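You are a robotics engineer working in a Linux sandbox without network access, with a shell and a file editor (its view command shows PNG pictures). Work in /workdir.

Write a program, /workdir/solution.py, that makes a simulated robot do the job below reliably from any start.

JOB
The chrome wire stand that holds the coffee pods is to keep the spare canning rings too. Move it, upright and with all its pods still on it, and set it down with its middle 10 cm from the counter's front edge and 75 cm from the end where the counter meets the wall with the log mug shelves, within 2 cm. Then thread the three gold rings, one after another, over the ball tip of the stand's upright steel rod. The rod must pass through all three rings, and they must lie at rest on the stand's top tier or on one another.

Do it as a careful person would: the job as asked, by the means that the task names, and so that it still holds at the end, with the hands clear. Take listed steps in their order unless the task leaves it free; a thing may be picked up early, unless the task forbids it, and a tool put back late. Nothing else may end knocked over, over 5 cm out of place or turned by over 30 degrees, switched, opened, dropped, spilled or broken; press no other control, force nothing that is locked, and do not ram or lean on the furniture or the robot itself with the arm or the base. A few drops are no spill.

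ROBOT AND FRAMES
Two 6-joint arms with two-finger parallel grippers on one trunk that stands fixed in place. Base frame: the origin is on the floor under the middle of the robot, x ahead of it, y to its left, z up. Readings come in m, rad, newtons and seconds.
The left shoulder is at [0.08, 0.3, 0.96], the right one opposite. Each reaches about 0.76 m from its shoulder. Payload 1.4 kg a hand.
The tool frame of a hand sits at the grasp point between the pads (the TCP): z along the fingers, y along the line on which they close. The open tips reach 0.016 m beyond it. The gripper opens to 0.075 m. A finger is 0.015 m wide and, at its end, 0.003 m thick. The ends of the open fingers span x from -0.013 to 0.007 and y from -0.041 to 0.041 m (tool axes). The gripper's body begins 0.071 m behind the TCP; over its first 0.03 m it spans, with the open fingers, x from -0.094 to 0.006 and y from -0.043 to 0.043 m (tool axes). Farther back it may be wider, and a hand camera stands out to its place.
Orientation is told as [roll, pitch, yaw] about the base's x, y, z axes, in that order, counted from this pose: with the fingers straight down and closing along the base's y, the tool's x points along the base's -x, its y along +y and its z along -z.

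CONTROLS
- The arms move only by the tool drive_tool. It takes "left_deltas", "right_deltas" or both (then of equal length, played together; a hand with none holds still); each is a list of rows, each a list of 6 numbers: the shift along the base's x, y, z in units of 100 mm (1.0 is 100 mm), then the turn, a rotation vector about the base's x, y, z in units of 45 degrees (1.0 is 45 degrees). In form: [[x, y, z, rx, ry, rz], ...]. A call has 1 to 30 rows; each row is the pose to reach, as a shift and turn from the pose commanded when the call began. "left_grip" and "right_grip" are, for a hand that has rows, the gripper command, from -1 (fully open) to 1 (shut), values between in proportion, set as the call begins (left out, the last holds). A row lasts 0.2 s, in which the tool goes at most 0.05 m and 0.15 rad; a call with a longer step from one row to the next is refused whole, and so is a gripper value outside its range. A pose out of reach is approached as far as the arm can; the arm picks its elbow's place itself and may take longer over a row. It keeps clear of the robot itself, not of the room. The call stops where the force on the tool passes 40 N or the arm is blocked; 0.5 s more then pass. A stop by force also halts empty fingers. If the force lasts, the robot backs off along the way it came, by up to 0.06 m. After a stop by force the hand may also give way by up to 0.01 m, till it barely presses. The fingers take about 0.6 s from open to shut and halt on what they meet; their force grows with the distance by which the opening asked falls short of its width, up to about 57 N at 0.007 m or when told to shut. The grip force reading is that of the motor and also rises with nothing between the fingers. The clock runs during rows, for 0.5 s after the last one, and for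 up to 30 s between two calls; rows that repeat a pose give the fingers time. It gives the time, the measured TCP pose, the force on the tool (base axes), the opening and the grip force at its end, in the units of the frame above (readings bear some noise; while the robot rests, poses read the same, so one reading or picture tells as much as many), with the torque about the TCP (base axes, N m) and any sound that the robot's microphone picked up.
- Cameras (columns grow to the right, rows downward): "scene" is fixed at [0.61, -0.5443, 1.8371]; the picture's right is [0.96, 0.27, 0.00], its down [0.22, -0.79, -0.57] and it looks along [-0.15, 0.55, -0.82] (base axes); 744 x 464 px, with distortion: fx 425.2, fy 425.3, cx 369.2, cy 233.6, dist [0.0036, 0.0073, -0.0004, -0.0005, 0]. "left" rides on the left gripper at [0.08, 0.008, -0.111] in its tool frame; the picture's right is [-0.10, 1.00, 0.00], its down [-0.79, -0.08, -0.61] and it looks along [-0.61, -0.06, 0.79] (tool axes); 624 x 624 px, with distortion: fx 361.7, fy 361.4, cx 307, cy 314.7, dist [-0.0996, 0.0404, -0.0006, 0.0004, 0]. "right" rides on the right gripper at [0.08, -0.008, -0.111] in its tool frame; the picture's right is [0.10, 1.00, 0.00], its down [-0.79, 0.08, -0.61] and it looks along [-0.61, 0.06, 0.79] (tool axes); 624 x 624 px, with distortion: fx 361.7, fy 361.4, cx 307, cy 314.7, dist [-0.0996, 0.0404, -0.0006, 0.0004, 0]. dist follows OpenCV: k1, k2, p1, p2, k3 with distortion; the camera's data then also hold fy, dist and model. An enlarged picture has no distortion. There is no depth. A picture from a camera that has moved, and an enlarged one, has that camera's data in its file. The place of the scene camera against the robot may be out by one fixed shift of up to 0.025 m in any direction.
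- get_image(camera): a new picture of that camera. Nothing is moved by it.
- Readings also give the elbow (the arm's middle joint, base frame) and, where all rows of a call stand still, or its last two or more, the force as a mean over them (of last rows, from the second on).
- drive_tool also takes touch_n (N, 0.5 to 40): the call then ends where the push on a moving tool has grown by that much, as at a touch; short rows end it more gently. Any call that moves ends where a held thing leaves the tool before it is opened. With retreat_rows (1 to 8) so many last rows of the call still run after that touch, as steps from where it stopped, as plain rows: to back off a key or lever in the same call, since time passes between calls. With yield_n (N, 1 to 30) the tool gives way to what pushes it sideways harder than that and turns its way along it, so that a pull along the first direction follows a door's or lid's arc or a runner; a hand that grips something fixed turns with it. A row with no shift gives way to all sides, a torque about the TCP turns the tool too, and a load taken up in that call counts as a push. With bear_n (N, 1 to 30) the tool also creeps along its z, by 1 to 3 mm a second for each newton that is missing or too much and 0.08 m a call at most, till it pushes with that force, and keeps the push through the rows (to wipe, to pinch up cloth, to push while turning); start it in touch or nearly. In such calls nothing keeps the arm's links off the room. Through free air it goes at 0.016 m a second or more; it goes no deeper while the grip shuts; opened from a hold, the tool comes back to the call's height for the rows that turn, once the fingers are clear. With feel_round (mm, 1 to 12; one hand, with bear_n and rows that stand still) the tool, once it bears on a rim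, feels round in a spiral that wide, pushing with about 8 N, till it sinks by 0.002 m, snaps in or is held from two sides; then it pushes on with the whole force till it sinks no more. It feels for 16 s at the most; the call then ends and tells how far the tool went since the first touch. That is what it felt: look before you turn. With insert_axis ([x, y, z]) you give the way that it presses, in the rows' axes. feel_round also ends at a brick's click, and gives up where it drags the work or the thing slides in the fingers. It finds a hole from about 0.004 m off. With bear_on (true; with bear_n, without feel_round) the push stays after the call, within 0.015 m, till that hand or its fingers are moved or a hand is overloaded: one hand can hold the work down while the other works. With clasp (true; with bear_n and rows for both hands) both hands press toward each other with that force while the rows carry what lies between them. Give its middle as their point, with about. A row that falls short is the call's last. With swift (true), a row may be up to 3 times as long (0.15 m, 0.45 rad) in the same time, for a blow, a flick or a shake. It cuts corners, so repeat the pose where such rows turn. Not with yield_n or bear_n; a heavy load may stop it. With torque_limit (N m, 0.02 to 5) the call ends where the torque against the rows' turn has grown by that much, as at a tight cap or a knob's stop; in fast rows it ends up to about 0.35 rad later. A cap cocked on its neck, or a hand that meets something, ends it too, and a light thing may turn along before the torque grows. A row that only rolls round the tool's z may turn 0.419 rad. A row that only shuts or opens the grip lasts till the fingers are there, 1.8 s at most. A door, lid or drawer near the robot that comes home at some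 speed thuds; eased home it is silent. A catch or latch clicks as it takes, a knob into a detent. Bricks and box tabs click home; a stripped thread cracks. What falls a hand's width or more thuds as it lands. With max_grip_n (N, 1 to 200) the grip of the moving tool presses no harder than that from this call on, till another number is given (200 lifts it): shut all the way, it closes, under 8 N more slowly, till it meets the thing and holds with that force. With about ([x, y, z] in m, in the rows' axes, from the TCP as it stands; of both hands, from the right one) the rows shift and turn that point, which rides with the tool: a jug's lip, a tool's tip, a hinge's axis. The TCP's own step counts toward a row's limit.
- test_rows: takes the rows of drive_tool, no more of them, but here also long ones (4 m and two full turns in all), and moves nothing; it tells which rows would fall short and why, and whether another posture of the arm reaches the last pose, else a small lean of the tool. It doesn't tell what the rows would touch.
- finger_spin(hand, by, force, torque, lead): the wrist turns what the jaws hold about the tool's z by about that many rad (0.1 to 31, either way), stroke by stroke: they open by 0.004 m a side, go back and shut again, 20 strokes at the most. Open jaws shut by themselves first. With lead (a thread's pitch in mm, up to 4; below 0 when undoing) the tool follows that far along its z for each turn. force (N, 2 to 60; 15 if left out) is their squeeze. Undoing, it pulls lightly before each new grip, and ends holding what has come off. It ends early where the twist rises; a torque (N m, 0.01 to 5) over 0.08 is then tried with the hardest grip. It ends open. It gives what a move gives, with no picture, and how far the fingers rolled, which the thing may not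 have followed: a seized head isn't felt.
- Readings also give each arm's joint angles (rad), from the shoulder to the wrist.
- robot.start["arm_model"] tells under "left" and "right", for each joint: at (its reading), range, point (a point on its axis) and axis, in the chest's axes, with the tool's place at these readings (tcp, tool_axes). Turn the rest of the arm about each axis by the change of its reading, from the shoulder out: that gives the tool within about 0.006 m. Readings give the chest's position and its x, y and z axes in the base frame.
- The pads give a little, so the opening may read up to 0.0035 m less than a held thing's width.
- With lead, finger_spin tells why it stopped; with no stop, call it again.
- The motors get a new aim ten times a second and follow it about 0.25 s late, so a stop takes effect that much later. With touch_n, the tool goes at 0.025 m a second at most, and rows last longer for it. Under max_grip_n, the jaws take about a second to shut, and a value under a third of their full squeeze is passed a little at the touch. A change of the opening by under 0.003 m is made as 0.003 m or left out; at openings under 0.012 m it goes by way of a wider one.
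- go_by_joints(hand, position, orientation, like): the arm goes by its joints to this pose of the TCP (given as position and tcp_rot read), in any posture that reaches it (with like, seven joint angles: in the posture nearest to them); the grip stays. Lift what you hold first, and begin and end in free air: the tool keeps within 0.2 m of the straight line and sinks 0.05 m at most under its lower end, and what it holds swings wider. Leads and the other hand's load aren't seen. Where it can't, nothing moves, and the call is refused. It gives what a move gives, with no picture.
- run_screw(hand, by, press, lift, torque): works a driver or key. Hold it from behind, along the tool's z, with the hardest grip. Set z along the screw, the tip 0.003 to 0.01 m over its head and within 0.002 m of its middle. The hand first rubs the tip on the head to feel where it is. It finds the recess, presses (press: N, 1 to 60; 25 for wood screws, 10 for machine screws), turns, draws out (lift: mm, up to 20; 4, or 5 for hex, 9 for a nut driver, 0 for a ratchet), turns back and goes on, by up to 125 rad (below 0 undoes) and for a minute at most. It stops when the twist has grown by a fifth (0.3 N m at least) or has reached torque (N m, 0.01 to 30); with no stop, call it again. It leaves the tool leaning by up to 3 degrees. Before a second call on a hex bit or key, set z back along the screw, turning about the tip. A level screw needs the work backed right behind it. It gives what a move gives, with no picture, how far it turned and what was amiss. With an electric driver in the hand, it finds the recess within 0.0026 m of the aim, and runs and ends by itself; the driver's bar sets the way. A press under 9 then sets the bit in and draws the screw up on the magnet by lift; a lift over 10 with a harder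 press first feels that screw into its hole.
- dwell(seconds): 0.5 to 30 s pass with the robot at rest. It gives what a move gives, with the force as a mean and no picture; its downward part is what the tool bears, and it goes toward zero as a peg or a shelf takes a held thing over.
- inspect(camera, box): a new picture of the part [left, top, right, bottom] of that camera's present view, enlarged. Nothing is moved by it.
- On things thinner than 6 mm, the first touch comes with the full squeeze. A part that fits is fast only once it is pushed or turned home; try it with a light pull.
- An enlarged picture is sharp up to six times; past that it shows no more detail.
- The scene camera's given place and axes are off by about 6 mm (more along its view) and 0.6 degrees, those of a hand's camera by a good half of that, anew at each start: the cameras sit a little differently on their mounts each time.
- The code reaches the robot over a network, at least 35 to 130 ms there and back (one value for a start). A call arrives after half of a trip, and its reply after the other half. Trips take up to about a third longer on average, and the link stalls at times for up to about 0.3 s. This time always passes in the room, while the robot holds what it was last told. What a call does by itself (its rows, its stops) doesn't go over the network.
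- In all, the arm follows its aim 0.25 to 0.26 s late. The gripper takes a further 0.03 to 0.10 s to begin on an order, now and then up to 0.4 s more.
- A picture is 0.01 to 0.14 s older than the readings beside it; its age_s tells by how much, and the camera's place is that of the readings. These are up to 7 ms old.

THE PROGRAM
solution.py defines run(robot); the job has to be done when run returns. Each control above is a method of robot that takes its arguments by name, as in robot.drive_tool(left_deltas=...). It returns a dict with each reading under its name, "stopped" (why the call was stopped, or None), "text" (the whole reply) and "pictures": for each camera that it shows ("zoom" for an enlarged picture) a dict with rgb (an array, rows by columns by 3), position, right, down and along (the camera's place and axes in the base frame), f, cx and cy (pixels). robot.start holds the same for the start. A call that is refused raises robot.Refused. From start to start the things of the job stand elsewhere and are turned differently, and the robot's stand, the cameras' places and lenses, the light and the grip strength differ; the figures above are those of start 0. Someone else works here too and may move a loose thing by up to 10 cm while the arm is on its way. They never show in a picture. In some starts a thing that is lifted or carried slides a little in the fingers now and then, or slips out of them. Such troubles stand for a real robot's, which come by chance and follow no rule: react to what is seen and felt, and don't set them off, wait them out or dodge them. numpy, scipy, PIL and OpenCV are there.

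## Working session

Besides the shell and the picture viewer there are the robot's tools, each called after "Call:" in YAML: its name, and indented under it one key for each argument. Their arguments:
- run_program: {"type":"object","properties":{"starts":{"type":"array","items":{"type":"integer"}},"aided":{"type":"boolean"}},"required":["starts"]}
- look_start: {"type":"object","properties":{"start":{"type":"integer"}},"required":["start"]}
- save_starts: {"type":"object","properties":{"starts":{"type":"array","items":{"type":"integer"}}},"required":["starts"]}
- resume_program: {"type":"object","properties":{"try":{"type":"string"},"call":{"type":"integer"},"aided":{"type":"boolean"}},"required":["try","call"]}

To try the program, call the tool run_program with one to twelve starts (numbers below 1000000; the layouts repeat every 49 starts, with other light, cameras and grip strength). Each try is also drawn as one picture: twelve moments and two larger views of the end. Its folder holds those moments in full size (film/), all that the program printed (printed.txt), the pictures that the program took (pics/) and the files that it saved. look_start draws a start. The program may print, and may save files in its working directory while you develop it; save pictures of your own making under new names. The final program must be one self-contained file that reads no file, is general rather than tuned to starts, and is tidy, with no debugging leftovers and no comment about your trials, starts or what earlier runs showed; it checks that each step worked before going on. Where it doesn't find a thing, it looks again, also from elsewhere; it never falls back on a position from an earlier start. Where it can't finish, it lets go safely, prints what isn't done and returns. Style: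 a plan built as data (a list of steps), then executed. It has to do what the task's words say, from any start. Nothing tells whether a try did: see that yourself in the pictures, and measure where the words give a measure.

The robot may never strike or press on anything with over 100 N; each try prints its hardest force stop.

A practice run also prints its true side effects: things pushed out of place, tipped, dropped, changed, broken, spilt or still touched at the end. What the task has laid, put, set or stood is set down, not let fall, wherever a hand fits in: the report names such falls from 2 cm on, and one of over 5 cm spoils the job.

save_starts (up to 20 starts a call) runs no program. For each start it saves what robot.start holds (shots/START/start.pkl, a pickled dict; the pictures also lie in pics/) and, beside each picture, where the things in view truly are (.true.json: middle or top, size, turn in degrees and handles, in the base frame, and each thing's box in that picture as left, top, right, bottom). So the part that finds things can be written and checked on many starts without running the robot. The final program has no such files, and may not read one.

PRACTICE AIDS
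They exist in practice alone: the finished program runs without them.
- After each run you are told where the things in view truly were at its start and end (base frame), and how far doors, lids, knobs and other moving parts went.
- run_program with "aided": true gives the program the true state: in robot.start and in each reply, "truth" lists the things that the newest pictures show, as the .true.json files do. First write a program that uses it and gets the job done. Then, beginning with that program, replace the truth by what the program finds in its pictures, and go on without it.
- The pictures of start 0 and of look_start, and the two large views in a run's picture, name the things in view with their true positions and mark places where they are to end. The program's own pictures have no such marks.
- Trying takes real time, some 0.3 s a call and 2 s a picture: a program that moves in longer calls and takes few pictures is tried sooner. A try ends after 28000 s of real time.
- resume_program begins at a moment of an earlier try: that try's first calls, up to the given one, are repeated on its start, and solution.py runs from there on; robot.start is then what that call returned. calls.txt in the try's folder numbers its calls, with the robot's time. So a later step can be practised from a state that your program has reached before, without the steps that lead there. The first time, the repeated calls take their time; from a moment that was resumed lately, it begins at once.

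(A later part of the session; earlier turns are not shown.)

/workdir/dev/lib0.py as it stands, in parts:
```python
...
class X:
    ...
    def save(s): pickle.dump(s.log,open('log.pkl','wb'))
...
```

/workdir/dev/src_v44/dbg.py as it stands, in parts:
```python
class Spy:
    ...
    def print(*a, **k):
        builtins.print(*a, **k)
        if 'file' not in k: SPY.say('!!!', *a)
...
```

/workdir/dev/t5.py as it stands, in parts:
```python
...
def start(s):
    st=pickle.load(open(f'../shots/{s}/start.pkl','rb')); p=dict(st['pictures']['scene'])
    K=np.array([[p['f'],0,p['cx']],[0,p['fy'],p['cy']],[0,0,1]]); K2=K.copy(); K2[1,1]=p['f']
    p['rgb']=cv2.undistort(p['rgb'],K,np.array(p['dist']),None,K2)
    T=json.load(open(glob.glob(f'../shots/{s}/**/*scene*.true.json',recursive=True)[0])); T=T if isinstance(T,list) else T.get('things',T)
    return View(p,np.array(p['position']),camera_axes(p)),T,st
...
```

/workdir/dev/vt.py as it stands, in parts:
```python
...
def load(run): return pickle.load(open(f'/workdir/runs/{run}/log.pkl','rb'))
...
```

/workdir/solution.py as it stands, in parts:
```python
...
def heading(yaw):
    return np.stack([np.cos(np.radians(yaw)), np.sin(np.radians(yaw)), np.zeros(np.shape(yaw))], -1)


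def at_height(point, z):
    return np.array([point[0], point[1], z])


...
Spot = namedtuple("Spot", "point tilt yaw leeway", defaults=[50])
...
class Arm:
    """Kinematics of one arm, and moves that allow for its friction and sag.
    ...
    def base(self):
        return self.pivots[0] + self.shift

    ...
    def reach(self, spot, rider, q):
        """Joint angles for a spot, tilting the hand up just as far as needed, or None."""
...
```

```bash
cd /workdir; sed -n 1250,1580p solution.py
```

```text
        """Set the held stand down on the target, lifting it again if it lands askew."""
        arm = grasp.arm
        over = Spot(target + 0.8 * STAND_LIFT * UP, grasp.tilt, arm.spot().yaw, 10)
        for tries_left in (2, 1, 0):
            for _ in range(3):
                held = self.see_held_stand(arm)
                if np.linalg.norm((arm.out_of_hand(held).place - over.point) * [1, 1, 0.3]) < 0.005:
                    break
                arm.go(over, rider=held.place, stride=0.015)
            load = arm.load
            self.lower_stand(arm, held, target)
            landed = arm.out_of_hand(self.see_held_stand(arm))
            if not tries_left or apart(landed.place, target) < 0.007 and landed.place[2] < COUNTER_Z + 0.008:
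                break
            arm.go(over, rider=self.held[arm][1].place, stride=0.006, load=load)
        self.release_stand(arm)

    def is_free(self, place, radius, without=None):
        others = [(ring, RING_RADIUS) for ring in self.room.rings] + [(self.room.canister, CANISTER_RADIUS)]
        return all(apart(place, thing.place) > radius + size + 0.008
                   for thing, size in others if thing is not None and thing is not without)

    def move_stand(self):
        room = self.room
        self.surveyed = False
        nearest = min(room.rings, key=lambda ring: apart(ring.place, room.goal), default=None)
        in_the_way = nearest and apart(nearest.place, room.goal) < BASE_RADIUS + RING_RADIUS + 0.006
        grasp = None if in_the_way else self.plan_stand()
        if grasp is None and nearest:
            return self.shift_ring(nearest)
        if grasp is None:
            raise Trouble("there is no clear way for the stand")
        arm = grasp.arm
        near_miss = max(apart(room.stand.place, room.goal), apart(self.aimed_at, room.goal)) < 0.02
        allowance = 0.7 * near_miss * (self.aimed_at - room.stand.place)
        held = self.take_stand(grasp)
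        ways = (self.way_with_stand(grasp, held, target, lean)[0] for lean in (1, 5) for target in self.stand_targets())
        way = next((way for way in ways if way), None)
        if way is None:
            raise Trouble("there is no clear way for the stand")
        skew = arm.skew
        try:
            self.carry_stand(grasp, way)
            self.aimed_at = at_height(way[-1].point + allowance, COUNTER_Z)
            self.place_stand(grasp, self.aimed_at)
        finally:
            arm.skew = skew
        self.attempts.clear()
        self.withdraw(arm)
        self.see_corner(self.scene)

    def stand_in_place(self):
        """Whether the stand is upright and near enough to its place, by either front edge."""
        stand = self.room.stand
        if stand is None or not self.knows_corner():
            return False
        deep, aside, _ = np.abs((stand.place - self.room.goal) @ self.room.axes)
        tolerance = 0.019 if self.stack_seen or self.room.threaded else 0.015
        return np.hypot(deep + HANDLES_PROUD / 2, aside) < tolerance and lean_of(stand) < 3

    # Taking and shifting rings.

    def ring_grasps(self, arm, ring, tilt=RING_TILT):
        """Grasps in order of liking: square on, and by the wall that faces away from the stand."""
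        away = 1 if arm.bearing(ring.place) > arm.bearing(self.room.stand.place) else -1
        return [RingGrasp(arm, side, arm.bearing(ring.place) + 3 * side + swing, tilt)
                for swing in (0, -12, 12, -24, 24, -36, 36, -48, 48) for side in (away, -away)]

    def pick_risk(self, ring, grasp):
        way = way_to_ring(ring, grasp) + way_down(ring, grasp)
        return self.failures(grasp, ring) + self.room.risk(grasp.arm, way, RING_GAP, ring)

    def way_to_rod(self, ring, grasp):
        """The safest way for a lifted ring to above the ball, low for as long as can be, and its risk."""
        arm, stand, held = grasp.arm, self.room.stand.place, in_hand_at(at_wall_of(ring, grasp, 0), ring)
        bearing = arm.bearing(stand)
        lifted = Spot(ring.place + RING_LIFT * UP, grasp.tilt, grasp.yaw)
        above = Spot(stand + OVER_BALL * UP, grasp.tilt, bearing + 4 * grasp.side)
        flank = 1 if arm.bearing(ring.place) > bearing else -1
        beside = [stand + far * heading(bearing + flank * swing)
                  for far, swing in ((0.16, 75), (0.16, 90), (0.2, 75), (0.2, 90), (0.16, 62))]
        rises = [Spot(at_height(place, lifted.point[2]), grasp.tilt, arm.bearing(place) + 3 * grasp.side)
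                 for place in sorted(beside, key=lambda place: self.room.measures(place)[0] < 0.02)]
        ways = [[rise, rise._replace(point=at_height(rise.point, above.point[2])), above] for rise in [*rises, lifted]]
        return safest(ways, lambda way: self.room.risk(arm, [lifted, *way], 0.005, ring, held, RING_SPHERES), 0.4)

    def plan_threading(self, ring):
        """The safest grasp for threading a ring, and its risk."""
        def risk(grasp):
            value = self.pick_risk(ring, grasp)
            return value + self.way_to_rod(ring, grasp)[1] if value < np.inf else value

        return safest(self.ring_grasps(self.threading_arm, ring), risk, 0.45)

    def way_with_ring(self, ring, grasp, place):
        """The safest way for a lifted ring down to a place on the counter, and its risk."""
        room, arm, held = self.room, grasp.arm, in_hand_at(at_wall_of(ring, grasp, 0), ring)
        lifted = Spot(ring.place + RING_LIFT * UP, grasp.tilt, grasp.yaw)
        front = room.on_counter(0.07, room.measures((ring.place + place) / 2)[1])
        ways = []
        for swing in (0, -15, 15):
            down = Spot(place, grasp.tilt, arm.bearing(place) + 3 * grasp.side + swing, 4)
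            over = moved(down, RING_LIFT * UP)._replace(leeway=10)
            ways += [[over, down], [over._replace(point=at_height(front, over.point[2])), over, down]]
        return safest(ways, lambda way: room.risk(arm, [lifted, *way], RING_GAP, ring, held, RING_SPHERES), 0.5)

    def handy_places(self, ring):
        """Free places beside the goal: first those on the ring's side, and within easy reach of the threading arm."""
        room, places = self.room, []
        for side in (1, -1) if room.measures(ring.place)[1] > FROM_WALL + 0.12 else (-1, 1):
            row = [room.on_counter(depth, FROM_WALL + side * aside) + RING_HEIGHT / 2 * UP
                   for aside in (0.19, 0.23, 0.16, 0.13) for depth in (0.08, 0.12, 0.06)]
            places += sorted(row, key=lambda place: max(apart(place, self.threading_arm.base), EASY_REACH))
        return [place for place in places
                if self.is_free(place, RING_RADIUS + 0.02, ring) and apart(place, ring.place) > 0.03]

    def take_ring(self, ring, grasp):
        """Hover over the ring until it is seen to lie right, pinch its wall and lift it."""
        arm, room = grasp.arm, self.room
        tolerance = 0.045 if self.failures(grasp, ring) else 0.03
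        self.attempts.append(Attempt(grasp, ring.place))
        arm.set_gap(RING_GAP)
        arm.go(*way_to_ring(ring, grasp))
        seen = ring
        for _ in range(4):
            seen = self.sight(arm, ring_outline, seen, 0.06, 0.03, 0.06)
            if apart(seen.place, ring.place) > tolerance:
                raise Trouble("the ring has been moved")
            hover = hover_at(seen, grasp, 0.025)
            if np.linalg.norm(hover.point - arm.spot().point) < 0.006:
                break
            arm.go(hover, stride=0.015, within=0.004)
        arm.go(*way_down(seen, grasp, 4), stride=0.007, within=0.004)
        held = arm.into_hand(seen)
        arm.set_gap(0)
        if not 0.002 < arm.gap < 0.014:
            arm.set_gap(RING_GAP)
            raise Trouble("the fingers did not close on the ring's wall")
        self.held[arm] = (ring_outline, held._replace(place=held.place * [1, 0, 1] - [0, grasp.side * 0.0335, 0]))
        room.rings = [other for other in room.rings if other is not ring]
        arm.go(moved(arm.spot(), RING_LIFT * UP), stride=0.011)
        return self.see_held_ring(arm)

    def see_held_ring(self, arm):
        """Check that the ring is still in the hand, and tell how it lies there."""
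        if arm.gap < 0.002:
            raise Trouble("the ring has slipped out of the fingers")
        if self.attempts[-1].grasp.tilt > RING_TILT + 5:   # a flatter hand's camera sees no more than the ring's edge
            return self.held[arm][1]
        guess = arm.out_of_hand(self.held[arm][1])
        view = arm.camera.look(guess.place, 0.07)
        seen = guess._replace(score=match(view, ring_outline, guess.place, guess.axes))
        for spread, lean in ((0.004, 0.06), (0.008, 0.25), (0.02, 0.3)):
            wider = locate(view, ring_outline, guess.place, np.full(3, spread), lean, guess.axes)
            if wider.score > seen.score + 0.08 and is_pinched(arm.into_hand(wider)):
                seen = wider
            if seen.score > 1.5 * HELD_MATCH:
                break
        if seen.score < HELD_MATCH:
            raise Trouble("the ring is not to be seen in the hand")
        self.held[arm] = (ring_outline, arm.into_hand(seen))
        return self.held[arm][1]

    def lay_ring(self, arm, held, spot):
        """Lower the held ring until it lies at a spot, and lift the opened fingers off it."""
        pitch = np.degrees(np.arctan2(held.axes[2, 2], -held.axes[0, 2]))
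        flat = spot._replace(tilt=np.clip(90 + pitch, spot.tilt - 15, spot.tilt + 5), leeway=20)
        arm.try_go(moved(flat, 0.012 * UP), moved(flat, -0.002 * UP), rider=held.place, stride=0.005)
        if arm.spot(held.place).point[2] > spot.point[2] + 0.016:
            raise Trouble("the ring does not come down")
        del self.held[arm]
        arm.set_gap(0.02)
        now = arm.spot()
        arm.go(moved(now, 0.025 * UP), moved(now, 0.04 * UP - 0.05 * heading(now.yaw)), stride=0.009)

    def put_ring_aside(self, arm, held):
        """Lay the held ring on a free place of the counter, or on the stack if it is on the rod."""
        room, now = self.room, arm.spot(held.place)
        grasp, taken_from = self.attempts[-1]
        if apart(now.point, room.stand.place) < RING_HOLE and now.point[2] < COUNTER_Z + BALL_HEIGHT:
            return self.lay_ring(arm, held, Spot(self.next_seat(), grasp.tilt, now.yaw))
        below = at_height(now.point, COUNTER_Z + RING_HEIGHT / 2)
        places = [place for place in (below, *self.handy_places(upright(below)))
                  if room.measures(place)[0] > 0.05 and self.is_free(place, RING_RADIUS)]
        ways = [[Spot(at_height(place, z), grasp.tilt, arm.bearing(place)) for z in (now.point[2], below[2] + 0.02)]
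                for place in (*places, taken_from)]
        way = safest(ways, lambda way: room.risk(arm, [now, *way], 0.02, None, held, RING_SPHERES), 1.0)[0] or ways[-1]
        arm.go(*way, rider=held.place, stride=0.02)
        self.lay_ring(arm, held, moved(way[-1], -0.02 * UP))

    def plan_shift(self, ring):
        """A grasp for a ring, and a place to lay it where it can be threaded from."""
        room = self.room
        others, room.rings = room.rings, [other for other in room.rings if other is not ring]
        places = self.handy_places(ring)
        best, _ = safest(places, lambda place: self.plan_threading(upright(place))[1], 0.6)
        room.rings = others
        for tilt in (RING_TILT, *FLAT_TILTS):
            picks = {grasp: risk for arm in self.arms for grasp in self.ring_grasps(arm, ring, tilt)
                     if (risk := self.pick_risk(ring, grasp)) < np.inf}
            for place in places if best is None else [best, *places]:
                grasp, _ = safest(picks, lambda grasp: picks[grasp] + self.way_with_ring(ring, grasp, place)[1], 0.55)
                if grasp:
                    return grasp, place
        raise Trouble("neither hand has a clear way to a ring")

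    def shift_ring(self, ring):
        grasp, place = self.plan_shift(ring)
        arm = grasp.arm
        way, _ = self.way_with_ring(ring, grasp, place)
        held = self.take_ring(ring, grasp)
        arm.go(*way[:-1], rider=held.place, stride=0.02)
        self.lay_ring(arm, self.see_held_ring(arm), way[-1])
        self.room.rings.append(upright(place))
        self.attempts.clear()
        self.withdraw(arm)

    # Threading.

    def next_seat(self):
        """Where the next ring's middle is to come to rest: on the tier, or squarely on the last ring."""
        room = self.room
        share = min(1.0, 0.008 / (apart(room.top_ring, ZERO) + 1e-9))
        return room.stand.place + at_height(share * room.top_ring, TIER_HEIGHT + (room.threaded + 0.5) * RING_HEIGHT)

    def see_top_ring(self, camera, seats, lean):
        """The clearest ring round the rod at about one of the seats, or None."""
        view = camera.look(np.mean(seats, axis=0), 0.085)
        fits = [locate(view, ring_outline, seat, np.array([0.025, 0.025, 0.008]), lean) for seat in seats]
        fits = [seen for seen in fits if seen.score > RING_MATCH and apart(seen.place, self.room.stand.place) < ON_ROD]
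        return max(fits, key=lambda seen: seen.score, default=None)

    def look_at_stack(self):
        """Count the rings round the rod by the height of the top one.

        A hand looks first. A ring that lies aslant may be edge-on to it, and is left to the scene camera.
        """
        arm, room = self.threading_arm, self.room
        bearing = arm.bearing(room.stand.place)
        lookout = Spot(room.stand.place - 0.14 * heading(bearing) + 0.25 * UP, 42, bearing)
        arm.set_gap(FULL_GAP)
        arm.go(*([arm.ready] if arm.is_home else []), lookout)
        self.orient(arm, 0.12, 0.035, 0.1)
        seats = [room.stand.place + (TIER_HEIGHT + (below + 0.5) * RING_HEIGHT) * UP for below in range(RING_COUNT)]
        top = self.see_top_ring(arm.camera, seats, 0.15)
        count = 1 + int(np.argmin([abs(seat - top.place)[2] for seat in seats])) if top else 0
        self.withdraw(arm)
        if count + len(room.rings) < RING_COUNT:
            aslant = self.see_top_ring(self.scene, seats[count:count + 1], 0.5)
            if aslant and aslant.place[2] > seats[count][2] - 0.012 and lean_of(aslant, top or upright(ZERO)) > 10:
                top, count = aslant, count + 1
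        room.threaded, room.top_ring = count, top.place - room.stand.place if top else ZERO
        self.stack_seen = True

    def thread(self, ring, grasp):
        arm, room = grasp.arm, self.room
        way, _ = self.way_to_rod(ring, grasp)
        held = self.take_ring(ring, grasp)
        arm.go(way[0], rider=held.place, stride=0.02)
        held = self.see_held_ring(arm)
        if self.stand_has_moved():
            raise Trouble("the stand has been moved")
        arm.go(*way[1:], rider=held.place, stride=0.025)
        above = way[-1]
        for _ in range(3):
            held = self.see_held_ring(arm)
            self.orient_by_ball(arm)
            if apart(arm.spot(held.place).point, above.point) < 0.006:
                break
            arm.go(above, rider=held.place, stride=0.012, within=0.003)
        else:
            raise Trouble("the ring will not stay over the ball")
        through = above._replace(point=at_height(above.point, self.next_seat()[2] + 0.02))
        self.stack_seen = False
        arm.go(above, through, rider=held.place, stride=0.012)
        held = self.see_held_ring(arm)
        self.orient(arm, 0.2, 0.012, 0.03)
        now = arm.spot(held.place).point
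        if apart(now, room.stand.place) > RING_HOLE or now[2] > through.point[2] + 0.02:
            raise Trouble("the ring has not gone down over the rod")
        self.lay_ring(arm, held, through._replace(point=self.next_seat()))
        self.attempts.clear()
        self.look_at_stack()

    def thread_next_ring(self):
        room = self.room
        self.surveyed = False
        if not room.rings:
            raise Trouble("no loose ring is to be seen")
        rings = sorted(room.rings, key=lambda ring: apart(ring.place, room.stand.place))
        for ring in rings:
            grasp, risk = self.plan_threading(ring)
            if risk < 1.2:
                return self.thread(ring, grasp)
        self.shift_ring(rings[0])


# ---------------------------------------------------------------------------- plan

Step = namedtuple("Step", "what action check tries")

PLAN = [
    Step("draw the hands back", Job.draw_back, lambda job: job.drawn_back, 2),
    Step("have the hands empty and clear", Job.let_go, Job.hands_clear, 25),
    Step("see which way the counter runs", Job.find_counter, lambda job: job.counter_seen, 2),
    Step("level the scene camera", Job.level_scene_camera, lambda job: job.levelled, 2),
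    Step("find where the counter's front edge meets the wall", Job.find_corner, Job.knows_corner, 2),
    Step("line the arms up with the scene camera", Job.line_up, lambda job: job.lined_up, 3),
    Step("see where the stand and the rings are", Job.survey, lambda job: job.surveyed, 30),
    Step("set the stand down at its new place", Job.move_stand, Job.stand_in_place, 8),
    Step("look at the rod from close by", Job.look_at_stack, lambda job: job.stack_seen, 25),
    *(Step(f"thread ring {number}", Job.thread_next_ring, lambda job, number=number: job.room.threaded >= number, 9)
      for number in range(1, RING_COUNT + 1)),
    Step("see all the pods on the stand", Job.look_at_pods, lambda job: job.pods >= POD_COUNT, 1),
]


def run(robot):
    """Always take the first step whose check does not hold, so that what has come undone is done again."""
    job, tries = Job(robot), Counter()
    while step := next((step for step in PLAN if not step.check(job)), None):
        tries[step] += 1
        if tries[step] > step.tries:
            print("Not done:", "; ".join(step.what for step in PLAN if not step.check(job)))
            return
        try:
            step.action(job)
        except (Trouble, robot.Refused) as trouble:
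            print(f"{step.what}: {trouble}")
            job.surveyed = False
    print("Done: the stand is at its new place with the three rings on its rod.")
```

```bash
cd /workdir; ls runs/046_start869 runs/046_start869/film; ls runs/046_start869/pics | tail -8; ls dev dev/src_v44; cat dev/build.sh; tail -30 runs/046_start918/calls.txt | cut -c1-200
```

```text
runs/046_start869:
calls.txt
film
film.png
pics
printed.txt
solution.py

runs/046_start869/film:
00_0s.png
01_22s.png
02_47s.png
03_64s.png
04_82s.png
05_104s.png
06_120s.png
07_144s.png
08_174s.png
09_218s.png
10_261s.png
11_305s.png
252_zoom.json
252_zoom.png
253_zoom.json
253_zoom.png
254_zoom.json
254_zoom.png
255_zoom.json
255_zoom.png
dev:
build.sh
cal.pkl
camerr.py
common.py
crops.py
e1.py
e2.py
e3.py
fin.py
final.py
final_v38.py
final_v44.py
fr.py
hand.py
heldset.pkl
k1.py
k2.py
k3.py
k4.py
k5.py
lib0.py
m.png
m0.png
m1.png
m2.png
m2.py
mont.py
o1.txt
o2.txt
pl.py
podset.pkl
r1.py
raw.py
reach.py
replay.py
ringset.pkl
scan.py
shape0.py
sightset.pkl
src
src_v13
src_v16
src_v22
src_v30
src_v33
src_v34
src_v37
src_v38
src_v43
src_v44
st.py
standset.pkl
sub.py
t1.py
t10.py
t11.py
t12.py
t13.py
t14.py
t15.py
t16.py
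t17.py
t18.py
t2.py
t20.py
t21.py
t22.py
t23.py
t24.py
t25.py
t26.py
t27.py
t28.py
t29.py
t3.py
t30.py
t31.py
t32.py
t33.py
t34.py
t35.py
t36.py
t4.py
t5.py
t6.py
t7.py
t8.py
t9.py
tab.py
tr.sh
tri.py
vt.py
w1.py
w2.py
w3.py
w4.py
w5.py
w6.py
w7.py
w8.py
w9.py
wallset.pkl
x1.py
x2.py
x_exp.py

dev/src_v44:
a_head.py
b_vision.py
build.sh
c_arm.py
d_room.py
dbg.py
e_job.py
x_aided.py
cd /workdir/dev/src; cat a_head.py b_vision.py c_arm.py d_room.py e_job.py > ../final.py; cat ../final.py dbg.py > ../../solution.py; python3 -c "import ast;ast.parse(open('/workdir/solution.py').read())"
240 466.7 s drive_tool
241 470.0 s drive_tool
242 470.1 s inspect
243 470.5 s inspect
244 470.9 s inspect
245 471.3 s inspect
246 471.5 s inspect
247 471.9 s inspect
248 475.9 s drive_tool
249 499.4 s inspect
250 499.9 s inspect
251 500.3 s inspect
252 502.2 s drive_tool
253 505.4 s drive_tool
254 505.5 s inspect
255 505.9 s inspect
256 506.3 s inspect
257 506.5 s inspect
258 510.6 s drive_tool
259 532.8 s inspect
260 533.3 s inspect
261 533.7 s inspect
262 535.6 s drive_tool
263 538.9 s drive_tool
264 539.0 s inspect
265 539.4 s inspect
266 539.7 s inspect
267 540.1 s inspect
268 540.3 s inspect
269 544.4 s drive_tool
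```

```bash
cd /workdir; ls shots | tr '\n' ' '; cat > /tmp/reach.py <<'EOF'
import pickle, sys, numpy as np
sys.path.insert(0,'/workdir')
import solution as S
class R: pass
r=R(); r.start=pickle.load(open('/workdir/shots/36/start.pkl','rb'))
for side in ('left','right'):
    arm=S.Arm(r,side)
    print(side, 'base', arm.base, 'limits', arm.limits.round(2))
    for bend in (0.31,0.2,0.1,0.04):
        arm.limits[0,S.ELBOW]=S.ELBOW_STRAIGHT+bend
        out=[]
        for tilt in (45,53,61,69,77,85,90):
            q=arm.q; best=None
            for d in np.arange(0.45,0.9,0.003):
                p=S.at_height(arm.base+d*S.heading(0),0.924)
                f=arm.reach(S.Spot(p,tilt,0,0),S.ZERO,q)
                if f is None:
                    if best: break
                    continue
                q=f; best=d
            out.append((tilt,round(best,3)))
        print(bend,out)
    print(np.hypot(0.812-arm.base[0],0.011-arm.base[1]))
EOF
python3 /tmp/reach.py
```

```text
0 1 10 11 12 13 14 15 16 17 18 183 19 2 20 21 22 23 232 24 25 26 27 28 29 3 30 31 32 33 330 34 35 36 379 4 477 5 526 6 7 8 85 9 left base [0.0602 0.2998 0.9192] limits [[-2.53 -1.49  0.55 -1.49  0.08 -2.01]
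 [ 2.97  2.01  3.    1.49  3.06  2.01]]
0.31 [(45, np.float64(0.639)), (53, np.float64(0.672)), (61, np.float64(0.702)), (69, np.float64(0.729)), (77, np.float64(0.75)), (85, np.float64(0.762)), (90, np.float64(0.768))]
0.2 [(45, np.float64(0.645)), (53, np.float64(0.678)), (61, np.float64(0.708)), (69, np.float64(0.732)), (77, np.float64(0.753)), (85, np.float64(0.768)), (90, np.float64(0.771))]
0.1 [(45, np.float64(0.645)), (53, np.float64(0.678)), (61, np.float64(0.708)), (69, np.float64(0.735)), (77, np.float64(0.756)), (85, np.float64(0.768)), (90, np.float64(0.774))]
0.04 [(45, np.float64(0.645)), (53, np.float64(0.681)), (61, np.float64(0.711)), (69, np.float64(0.735)), (77, np.float64(0.756)), (85, np.float64(0.768)), (90, np.float64(0.774))]
0.8053624525640614
right base [ 0.0602 -0.3002  0.9192] limits [[-2.53 -1.49  0.55 -1.49  0.08 -2.01]
 [ 2.97  2.01  3.    1.49  3.06  2.01]]
0.31 [(45, np.float64(0.639)), (53, np.float64(0.672)), (61, np.float64(0.702)), (69, np.float64(0.729)), (77, np.float64(0.75)), (85, np.float64(0.762)), (90, np.float64(0.768))]
0.2 [(45, np.float64(0.645)), (53, np.float64(0.678)), (61, np.float64(0.708)), (69, np.float64(0.732)), (77, np.float64(0.753)), (85, np.float64(0.768)), (90, np.float64(0.771))]
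0.1 [(45, np.float64(0.645)), (53, np.float64(0.678)), (61, np.float64(0.708)), (69, np.float64(0.735)), (77, np.float64(0.756)), (85, np.float64(0.768)), (90, np.float64(0.774))]
0.04 [(45, np.float64(0.645)), (53, np.float64(0.681)), (61, np.float64(0.711)), (69, np.float64(0.735)), (77, np.float64(0.756)), (85, np.float64(0.768)), (90, np.float64(0.774))]
0.813663738899553
```

```bash
cd /workdir; cat > /tmp/far.py <<'EOF'
import glob, json, numpy as np
rows=[]
for s in range(49):
    fs=glob.glob(f'shots/{s}/pics/*.true.json')
    rings={}
    for f in fs:
        t=json.load(open(f))
        things=t if isinstance(t,list) else t.get('things',t)
        for th in things:
            if 'ring' in json.dumps(th)[:80]:
                p=th.get('middle')
                rings[tuple(np.round(p,2))]=p
    if rings:
        d=[min(np.hypot(p[0]-0.06,p[1]-y) for y in (0.3,-0.3)) for p in rings.values()]
        rows.append((s,len(d),round(max(d),3)))
print(sorted(rows,key=lambda r:-r[2]))
EOF
python3 /tmp/far.py
python3 - <<'EOF'
from PIL import Image
import glob
fs=sorted(glob.glob('/workdir/runs/046_start869/pics/*_zoom.png'))[-8:]
print(fs)
W=Image.new('RGB',(1600,800))
for i,f in enumerate(fs):
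    im=Image.open(f).convert('RGB'); im.thumbnail((400,400)); W.paste(im,((i%4)*400,(i//4)*400))
W.save('/workdir/dev/check869.png')
EOF
```

```text
['/workdir/runs/046_start869/pics/246_zoom.png', '/workdir/runs/046_start869/pics/249_zoom.png', '/workdir/runs/046_start869/pics/250_zoom.png', '/workdir/runs/046_start869/pics/251_zoom.png', '/workdir/runs/046_start869/pics/252_zoom.png', '/workdir/runs/046_start869/pics/253_zoom.png', '/workdir/runs/046_start869/pics/254_zoom.png', '/workdir/runs/046_start869/pics/255_zoom.png']Traceback (most recent call last):
  File "/tmp/far.py", line 12, in <module>
    rings[tuple(np.round(p,2))]=p
                ~~~~~~~~^^^^^
    return _wrapfunc(a, 'round', decimals=decimals, out=out)
    return _wrapit(obj, method, *args, **kwds)
    result = getattr(arr, method)(*args, **kwds)
TypeError: unsupported operand type(s) for *: 'NoneType' and 'float'
```

View /workdir/dev/check869.png

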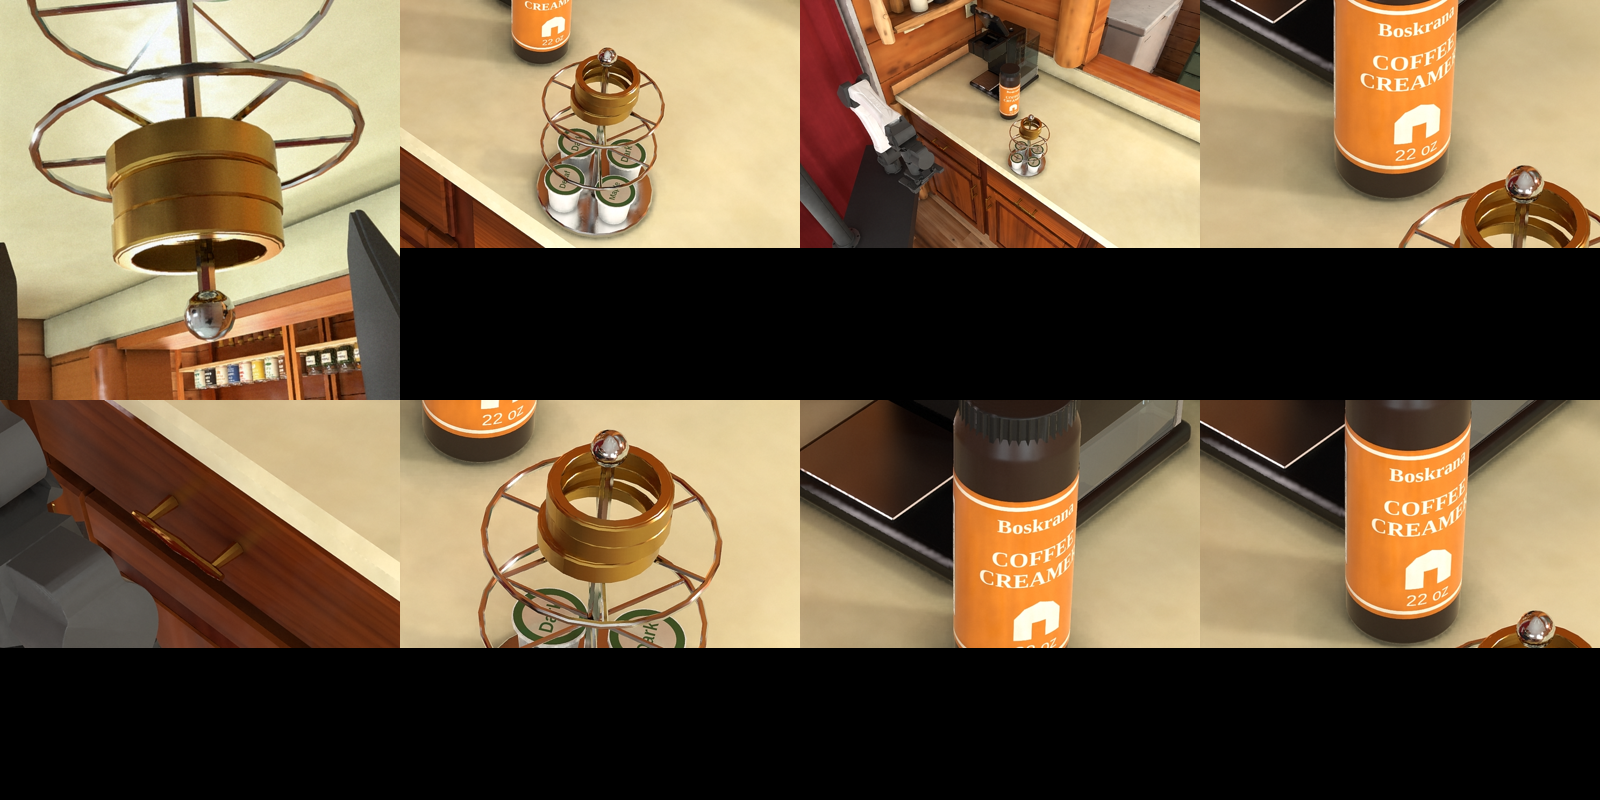

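```bash
cd /workdir; f=$(ls shots/1/pics/*scene*.true.json); head -c 700 $f; echo; cat > /tmp/far.py <<'EOF'
import glob, json, numpy as np
rows=[]
for s in range(49):
    rings={}
    for f in glob.glob(f'shots/{s}/pics/*.true.json'):
        t=json.load(open(f))
        things=t if isinstance(t,list) else t.get('things',t)
        for th in things:
            p=th.get('middle')
            if p and 'canning ring' in json.dumps(th) and abs(p[2]-0.917)<0.01:
                rings[tuple(np.round(p,2))]=p
    if rings:
        d=[min(np.hypot(p[0]-0.06,p[1]-y) for y in (0.3,-0.3)) for p in rings.values()]
        rows.append((s,len(d),round(float(max(d)),3)))
print(sorted(rows,key=lambda r:-r[2]))
EOF
python3 /tmp/far.py; grep -l "neither hand" runs/*/printed.txt | tr '\n' ' '
```

```text
{"time_s": 0.0, "things": [{"name": "pod stand", "centre": [0.653, 0.334, 1.035], "size": [0.15, 0.15, 0.251], "yaw": 94.0, "tilt": 0, "foot_top_z": [0.91, 1.161], "box": [468, 149, 538, 273]}, {"name": "canning ring", "centre": [0.502, 0.201, 0.917], "size": [0.074, 0.074, 0.015], "yaw": 43.0, "tilt": 0, "foot_top_z": [0.91, 0.925], "box": [386, 236, 419, 260]}, {"name": "canning ring", "centre": [0.562, 0.034, 0.917], "size": [0.074, 0.074, 0.015], "yaw": -24.0, "tilt": 0, "foot_top_z": [0.91, 0.925], "box": [354, 281, 391, 311]}, {"name": "canning ring", "centre": [0.61, -0.302, 0.917], "size": [0.074, 0.074, 0.015], "yaw": -162.0, "tilt": 0, "foot_top_z": [0.91, 0.925], "box": [220, 398,
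[]
runs/046_start918/printed.txt 
```

```bash
cd /workdir; sed -i "s/th.get('middle')/th.get('centre')/" /tmp/far.py; python3 /tmp/far.py; ls runs | wc -l; grep -l "ring has been moved\|does not see the thing" runs/*/printed.txt | wc -l; for d in 036 037 038 039 040 041 042 043 044 045 046; do echo $d $(ls -d runs/${d}_* | wc -l) $(grep -l "ring has been moved\|thread ring.*does not see the thing" runs/${d}_*/printed.txt | wc -l); done
```

```text
[(36, 3, 0.713), (33, 3, 0.647), (3, 3, 0.646), (6, 3, 0.628), (9, 3, 0.628), (22, 3, 0.624), (30, 3, 0.621), (27, 3, 0.612), (2, 3, 0.611), (7, 3, 0.606), (10, 3, 0.606), (32, 3, 0.604), (35, 3, 0.603), (5, 3, 0.596), (29, 3, 0.585), (16, 3, 0.583), (31, 3, 0.579), (24, 3, 0.575), (28, 3, 0.575), (4, 3, 0.574), (13, 3, 0.57), (34, 3, 0.57), (1, 3, 0.568), (0, 3, 0.564), (8, 3, 0.564), (20, 3, 0.561), (14, 3, 0.559), (18, 3, 0.559), (25, 3, 0.557), (17, 3, 0.547), (19, 3, 0.547), (21, 3, 0.544), (15, 3, 0.54), (11, 3, 0.539), (23, 3, 0.538), (26, 3, 0.535), (12, 3, 0.521)]
187
45
036 12 6
037 12 3
038 12 4
039 0 0
040 4 1
041 6 5
042 6 2
043 6 2
044 10 2
045 11 2
046 3 2ls: cannot access 'runs/039_*': No such file or directory
grep: runs/039_*/printed.txt: No such file or directory
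```

```bash
cd /workdir; nproc; python3 - <<'EOF'
import json,glob
t=json.load(open(glob.glob('shots/1/pics/*scene*.true.json')[0]))
for th in t['things']: print({k:v for k,v in th.items() if k!='box'})
print([k for k in t])
EOF
cat dev/pl.py | head -60; sed -n 1,80p dev/src/dbg.py; diff -r dev/src dev/src_v44 && echo same
```

```text
2
{'name': 'pod stand', 'centre': [0.653, 0.334, 1.035], 'size': [0.15, 0.15, 0.251], 'yaw': 94.0, 'tilt': 0, 'foot_top_z': [0.91, 1.161]}
{'name': 'canning ring', 'centre': [0.502, 0.201, 0.917], 'size': [0.074, 0.074, 0.015], 'yaw': 43.0, 'tilt': 0, 'foot_top_z': [0.91, 0.925]}
{'name': 'canning ring', 'centre': [0.562, 0.034, 0.917], 'size': [0.074, 0.074, 0.015], 'yaw': -24.0, 'tilt': 0, 'foot_top_z': [0.91, 0.925]}
{'name': 'canning ring', 'centre': [0.61, -0.302, 0.917], 'size': [0.074, 0.074, 0.015], 'yaw': -162.0, 'tilt': 0, 'foot_top_z': [0.91, 0.925]}
{'name': 'coffee pod', 'centre': [0.619, 0.363, 0.94], 'size': [0.051, 0.051, 0.044], 'yaw': 94.0, 'tilt': 0, 'foot_top_z': [0.918, 0.962]}
{'name': 'coffee pod', 'centre': [0.687, 0.305, 0.94], 'size': [0.051, 0.051, 0.044], 'yaw': 94.0, 'tilt': 0, 'foot_top_z': [0.918, 0.962]}
{'name': 'coffee pod', 'centre': [0.682, 0.368, 0.94], 'size': [0.051, 0.051, 0.044], 'yaw': 94.0, 'tilt': 0, 'foot_top_z': [0.918, 0.962]}
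{'name': 'coffee cabinet left drawer', 'centre': [0.667, 0.292, 0.742], 'handles': [[0.445, 0.292, 0.767]], 'moves': 'slides', 'axis': [-1.0, 0.0, 0.0], 'now': 0.0, 'shut_open': [0.0, 0.384]}
{'name': 'coffee cabinet right drawer', 'centre': [0.667, -0.224, 0.742], 'handles': [[0.445, -0.224, 0.767]], 'moves': 'slides', 'axis': [-1.0, 0.0, 0.0], 'now': 0.0, 'shut_open': [0.0, 0.384]}
{'name': 'back door lever', 'centre': [0.298, 0.681, 0.98], 'handles': [[0.259, 0.618, 0.98], [0.259, 0.744, 0.98]], 'moves': 'turns', 'axis': [0.0, -1.0, 0.0], 'pivot': [0.324, 0.66, 0.98], 'now': -0.0, 'shut_open': [0.0, 45.0]}
{'name': 'creamer canister', 'centre': [0.715, 0.08, 1.035], 'size': [0.086, 0.086, 0.25], 'yaw': -25.0, 'tilt': 0, 'foot_top_z': [0.91, 1.16]}
['time_s', 'things']
import json,pickle,sys,time,numpy as np
np.set_printoptions(precision=3,suppress=True,linewidth=200)
exec(''.join(open('/workdir/dev/src/'+f).read() for f in ('a_head.py','b_vision.py','c_arm.py','d_room.py','e_job.py')))
class R: pass
def make(s,err=ZERO):
    r=R(); r.start=pickle.load(open(f'/workdir/shots/{s}/start.pkl','rb'))
    T=json.load(open(f'/workdir/shots/{s}/pics/000_scene.true.json'))['things']+json.load(open(f'/workdir/shots/{s}/pics/000_left.true.json'))['things']
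    T0=json.load(open(f'/workdir/shots/{s}/pics/000_scene.true.json'))['things']
    g=lambda n,T=T:[np.array(o['centre']) for o in T if o['name']==n]
    off=g('coffee cabinet left drawer')[0]-[.667,.242,.742] if g('coffee cabinet left drawer') else g('back door lever')[0]-[.298,.631,.98]
    job=Job(r); room=job.room
    room.corner=np.array([.455,.55,.91])+off*[1,1,0]+err; along=np.array([0,-1.,0]); room.axes=np.c_[np.cross(UP,along),along,UP]
    room.stand=upright(at_height(g('pod stand')[0]+err,.91)); room.rings=[upright(p+err) for p in g('canning ring',T0)]
    room.canister=upright(np.array([.715,.03,.91])+off*[1,1,0]+err)
    for a in job.arms:
        a.q=a.route([a.spot(),a.home])[-1]; a.tcp,a.axes=a.forward(a.q)[:2]
    return job,off


class Spy:
    def __init__(s, robot):
        s.r = robot; s.start = robot.start; s.Refused = robot.Refused; s.log = []; s.n = 0; s.out = open('trace.txt', 'w')
        s.state = {k: v for k, v in robot.start.items() if k not in ('pictures', 'truth', 'text')}
        s.truth = robot.start.get('truth'); s.known = {}; s.cmd = {}
        s.log.append(dict(cam='start', state=dict(s.state), truth=s.truth, pics={c: {k: v for k, v in p.items() if k != 'rgb'} for c, p in robot.start['pictures'].items()}))
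        s.state.pop('arm_model')
    def say(s, *a): print(*a, file=s.out, flush=True)
    def where(s):
        import sys
        f = sys._getframe(); n = []
        while f:
            if isinstance(f.f_locals.get('self'), Job) and f.f_code.co_name[0] != '<': n.append(f.f_code.co_name)
            f = f.f_back
        return n
    def __getattr__(s, name):
        def call(**kw):
            r = getattr(s.r, name)(**kw); s.n += 1; w = s.where() or ['']
            s.state.update({k: v for k, v in r.items() if k not in ('pictures', 'truth', 'text')})
            if r.get('pictures'):
                s.truth = r.get('truth')
                p = dict(list(r['pictures'].values())[0]); p['rgb'] = cv2.imencode('.webp', p['rgb'][:, :, ::-1], [cv2.IMWRITE_WEBP_QUALITY, 95])[1]
                s.log.append(dict(cam=kw['camera'], box=kw.get('box'), tag='<'.join(w[:2]), pic=p, truth=s.truth, state=dict(s.state), call=s.n, extra={'marks': [], 'fits': []}))
                tr = [(o['name'][:5], o['centre'], o['tilt']) for o in s.truth or [] if o['name'] in ('pod stand', 'canning ring')]
                new = [t for t in tr if str(t) not in s.known]
                s.known.update({str(t): 1 for t in tr})
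                s.say(f"[{s.n}] PIC {len(s.log)-1} {kw['camera']} {s.log[-1]['tag']}", new or '')
            elif name == 'go_by_joints':
                s.cmd[kw['hand']] = (np.array(kw['position']), Rotation.from_euler('xyz', kw['orientation']).as_matrix() @ FINGERS_DOWN)
                h = kw['hand']; a = Rotation.from_euler('xyz', r[h + '_tcp_rot']).as_matrix() @ FINGERS_DOWN
                if r['stopped']: s.say(f"[{s.n}] joints STOP", r['stopped'])
                elif 'stand' in w[0] and w[0] != 'take_stand': s.say(f"[{s.n}] j {w[0]} {(np.array(r[h+'_position'])*1000).round().astype(int)} t{np.degrees(np.arctan2(-a[2,0],-a[2,2])):.0f} g{r[h+'_finger_gap']*1000:.1f} m{np.linalg.norm(np.array(kw['position']) - r[h + '_position']) * 1000:.0f}")
            elif name == 'drive_tool':
                h = 'left' if 'left_deltas' in kw else 'right'
                extra = [l for l in r['text'].split('\n') if not l.startswith(('left_', 'right_', 'chest', 'time', 'left joints', 'right joints', 'stops so far', 'stopped in'))]
                a = Rotation.from_euler('xyz', r[h + '_tcp_rot']).as_matrix() @ FINGERS_DOWN
                row = np.array(kw[h + '_deltas'][-1]); c = s.cmd.get(h, (np.array(r[h + '_position']), a)); c = (c[0] + 0.1 * row[:3], turn(row[3:] * np.pi / 4) @ c[1])
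                miss = f"m{np.linalg.norm(c[0] - r[h + '_position']) * 1000:.0f}/{np.degrees(np.linalg.norm(rotvec_of(c[1] @ a.T))):.0f}"
                import sys
                arm = sys._getframe(1).f_locals.get('self')
                if isinstance(arm, Arm) and arm.load:
                    qm = arm.solve(np.array(r[h + '_position']), a, arm.q)[0]; miss += f" w{(arm.solve(*c, qm)[0] - qm)[3]:.3f} L{arm.load:.1f}"
                s.cmd[h] = (np.array(r[h + '_position']), a) if r['stopped'] else c
                s.say(f"[{s.n}] t={r['time_s']} {w[0]} {h[0]} n={len(kw[h+'_deltas'])} {(np.array(r[h+'_position'])*1000).round().astype(int)} t{np.degrees(np.arctan2(-a[2,0],-a[2,2])):.0f} y{np.degrees(np.arctan2(-a[0,1],a[1,1])):.0f} g{r[h+'_finger_gap']*1000:.1f} F{np.round(r[h+'_contact_force']).astype(int)} {miss}", ('STOP ' + r['stopped'][11:70]) if r['stopped'] else '', extra or '')
            return r
        return call


_locate = locate
def locate(view, outline, guess, spread, lean=0.0, axes=LEVEL):
    s = _locate(view, outline, guess, spread, lean, axes); e = SPY.log[-1]
    e['extra']['marks'].append((view.project(placed(outline, view, s.place, s.axes)[0]).astype(np.float32), (255, 255, 0) if not e['extra']['marks'] else (255, 0, 255)))
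    e['extra']['fits'].append((outline.__name__, guess, spread, lean, axes, tuple(s))); e['extra']['pose'] = (view.eye, view.axes)
    name = {'stand_outline': 'pod stand', 'tip_outline': 'pod stand', 'ring_outline': 'canning ring', 'canister_outline': 'creamer canister'}[outline.__name__]
    c = s.place + (0 if name == 'canning ring' else 0.125 * s.axes[:, 2])
    T = [np.array(o['centre']) for o in SPY.truth or [] if o['name'] == name]
    err = ((c - min(T, key=lambda q: np.linalg.norm(q - c))) * 1000).round().astype(int) if T else ''
    SPY.say(f"     {outline.__name__[:5]} {s.score:.2f} {(s.place*1000).round().astype(int)} d{((s.place-guess)*1000).round().astype(int)} lean{np.degrees(s.axes[:2,2]).round(1)} err{err}")
    return s


_find_wall = find_wall
def find_wall(view, colour, near, along):
    r = _find_wall(view, colour, near, along); SPY.say('     WALL', (r[0] * 1000).round(), along.round(3), round(r[1], 2)); SPY.log[-1]['extra']['pose'] = (view.eye, view.axes)
    SPY.log[-1]['extra']['marks'].append((view.project(np.vstack([line(r[0] + TRIM_DEPTH * along + z * UP, r[0] + TRIM_DEPTH * along + z * UP + .26 * np.cross(UP, along), 30) for z in TRIM_HEIGHTS] + [line(r[0], r[0] + .4 * along, 40)])[:, :3]), (255, 255, 0)))
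    return r


_count_pods = count_pods
def count_pods(view, stand):
    n = _count_pods(view, stand); SPY.say('     PODS', n); return n


_run = run
def run(robot):
    import pickle, builtins, time
    global SPY, print
    SPY = Spy(robot); t0 = time.process_time()
same
```

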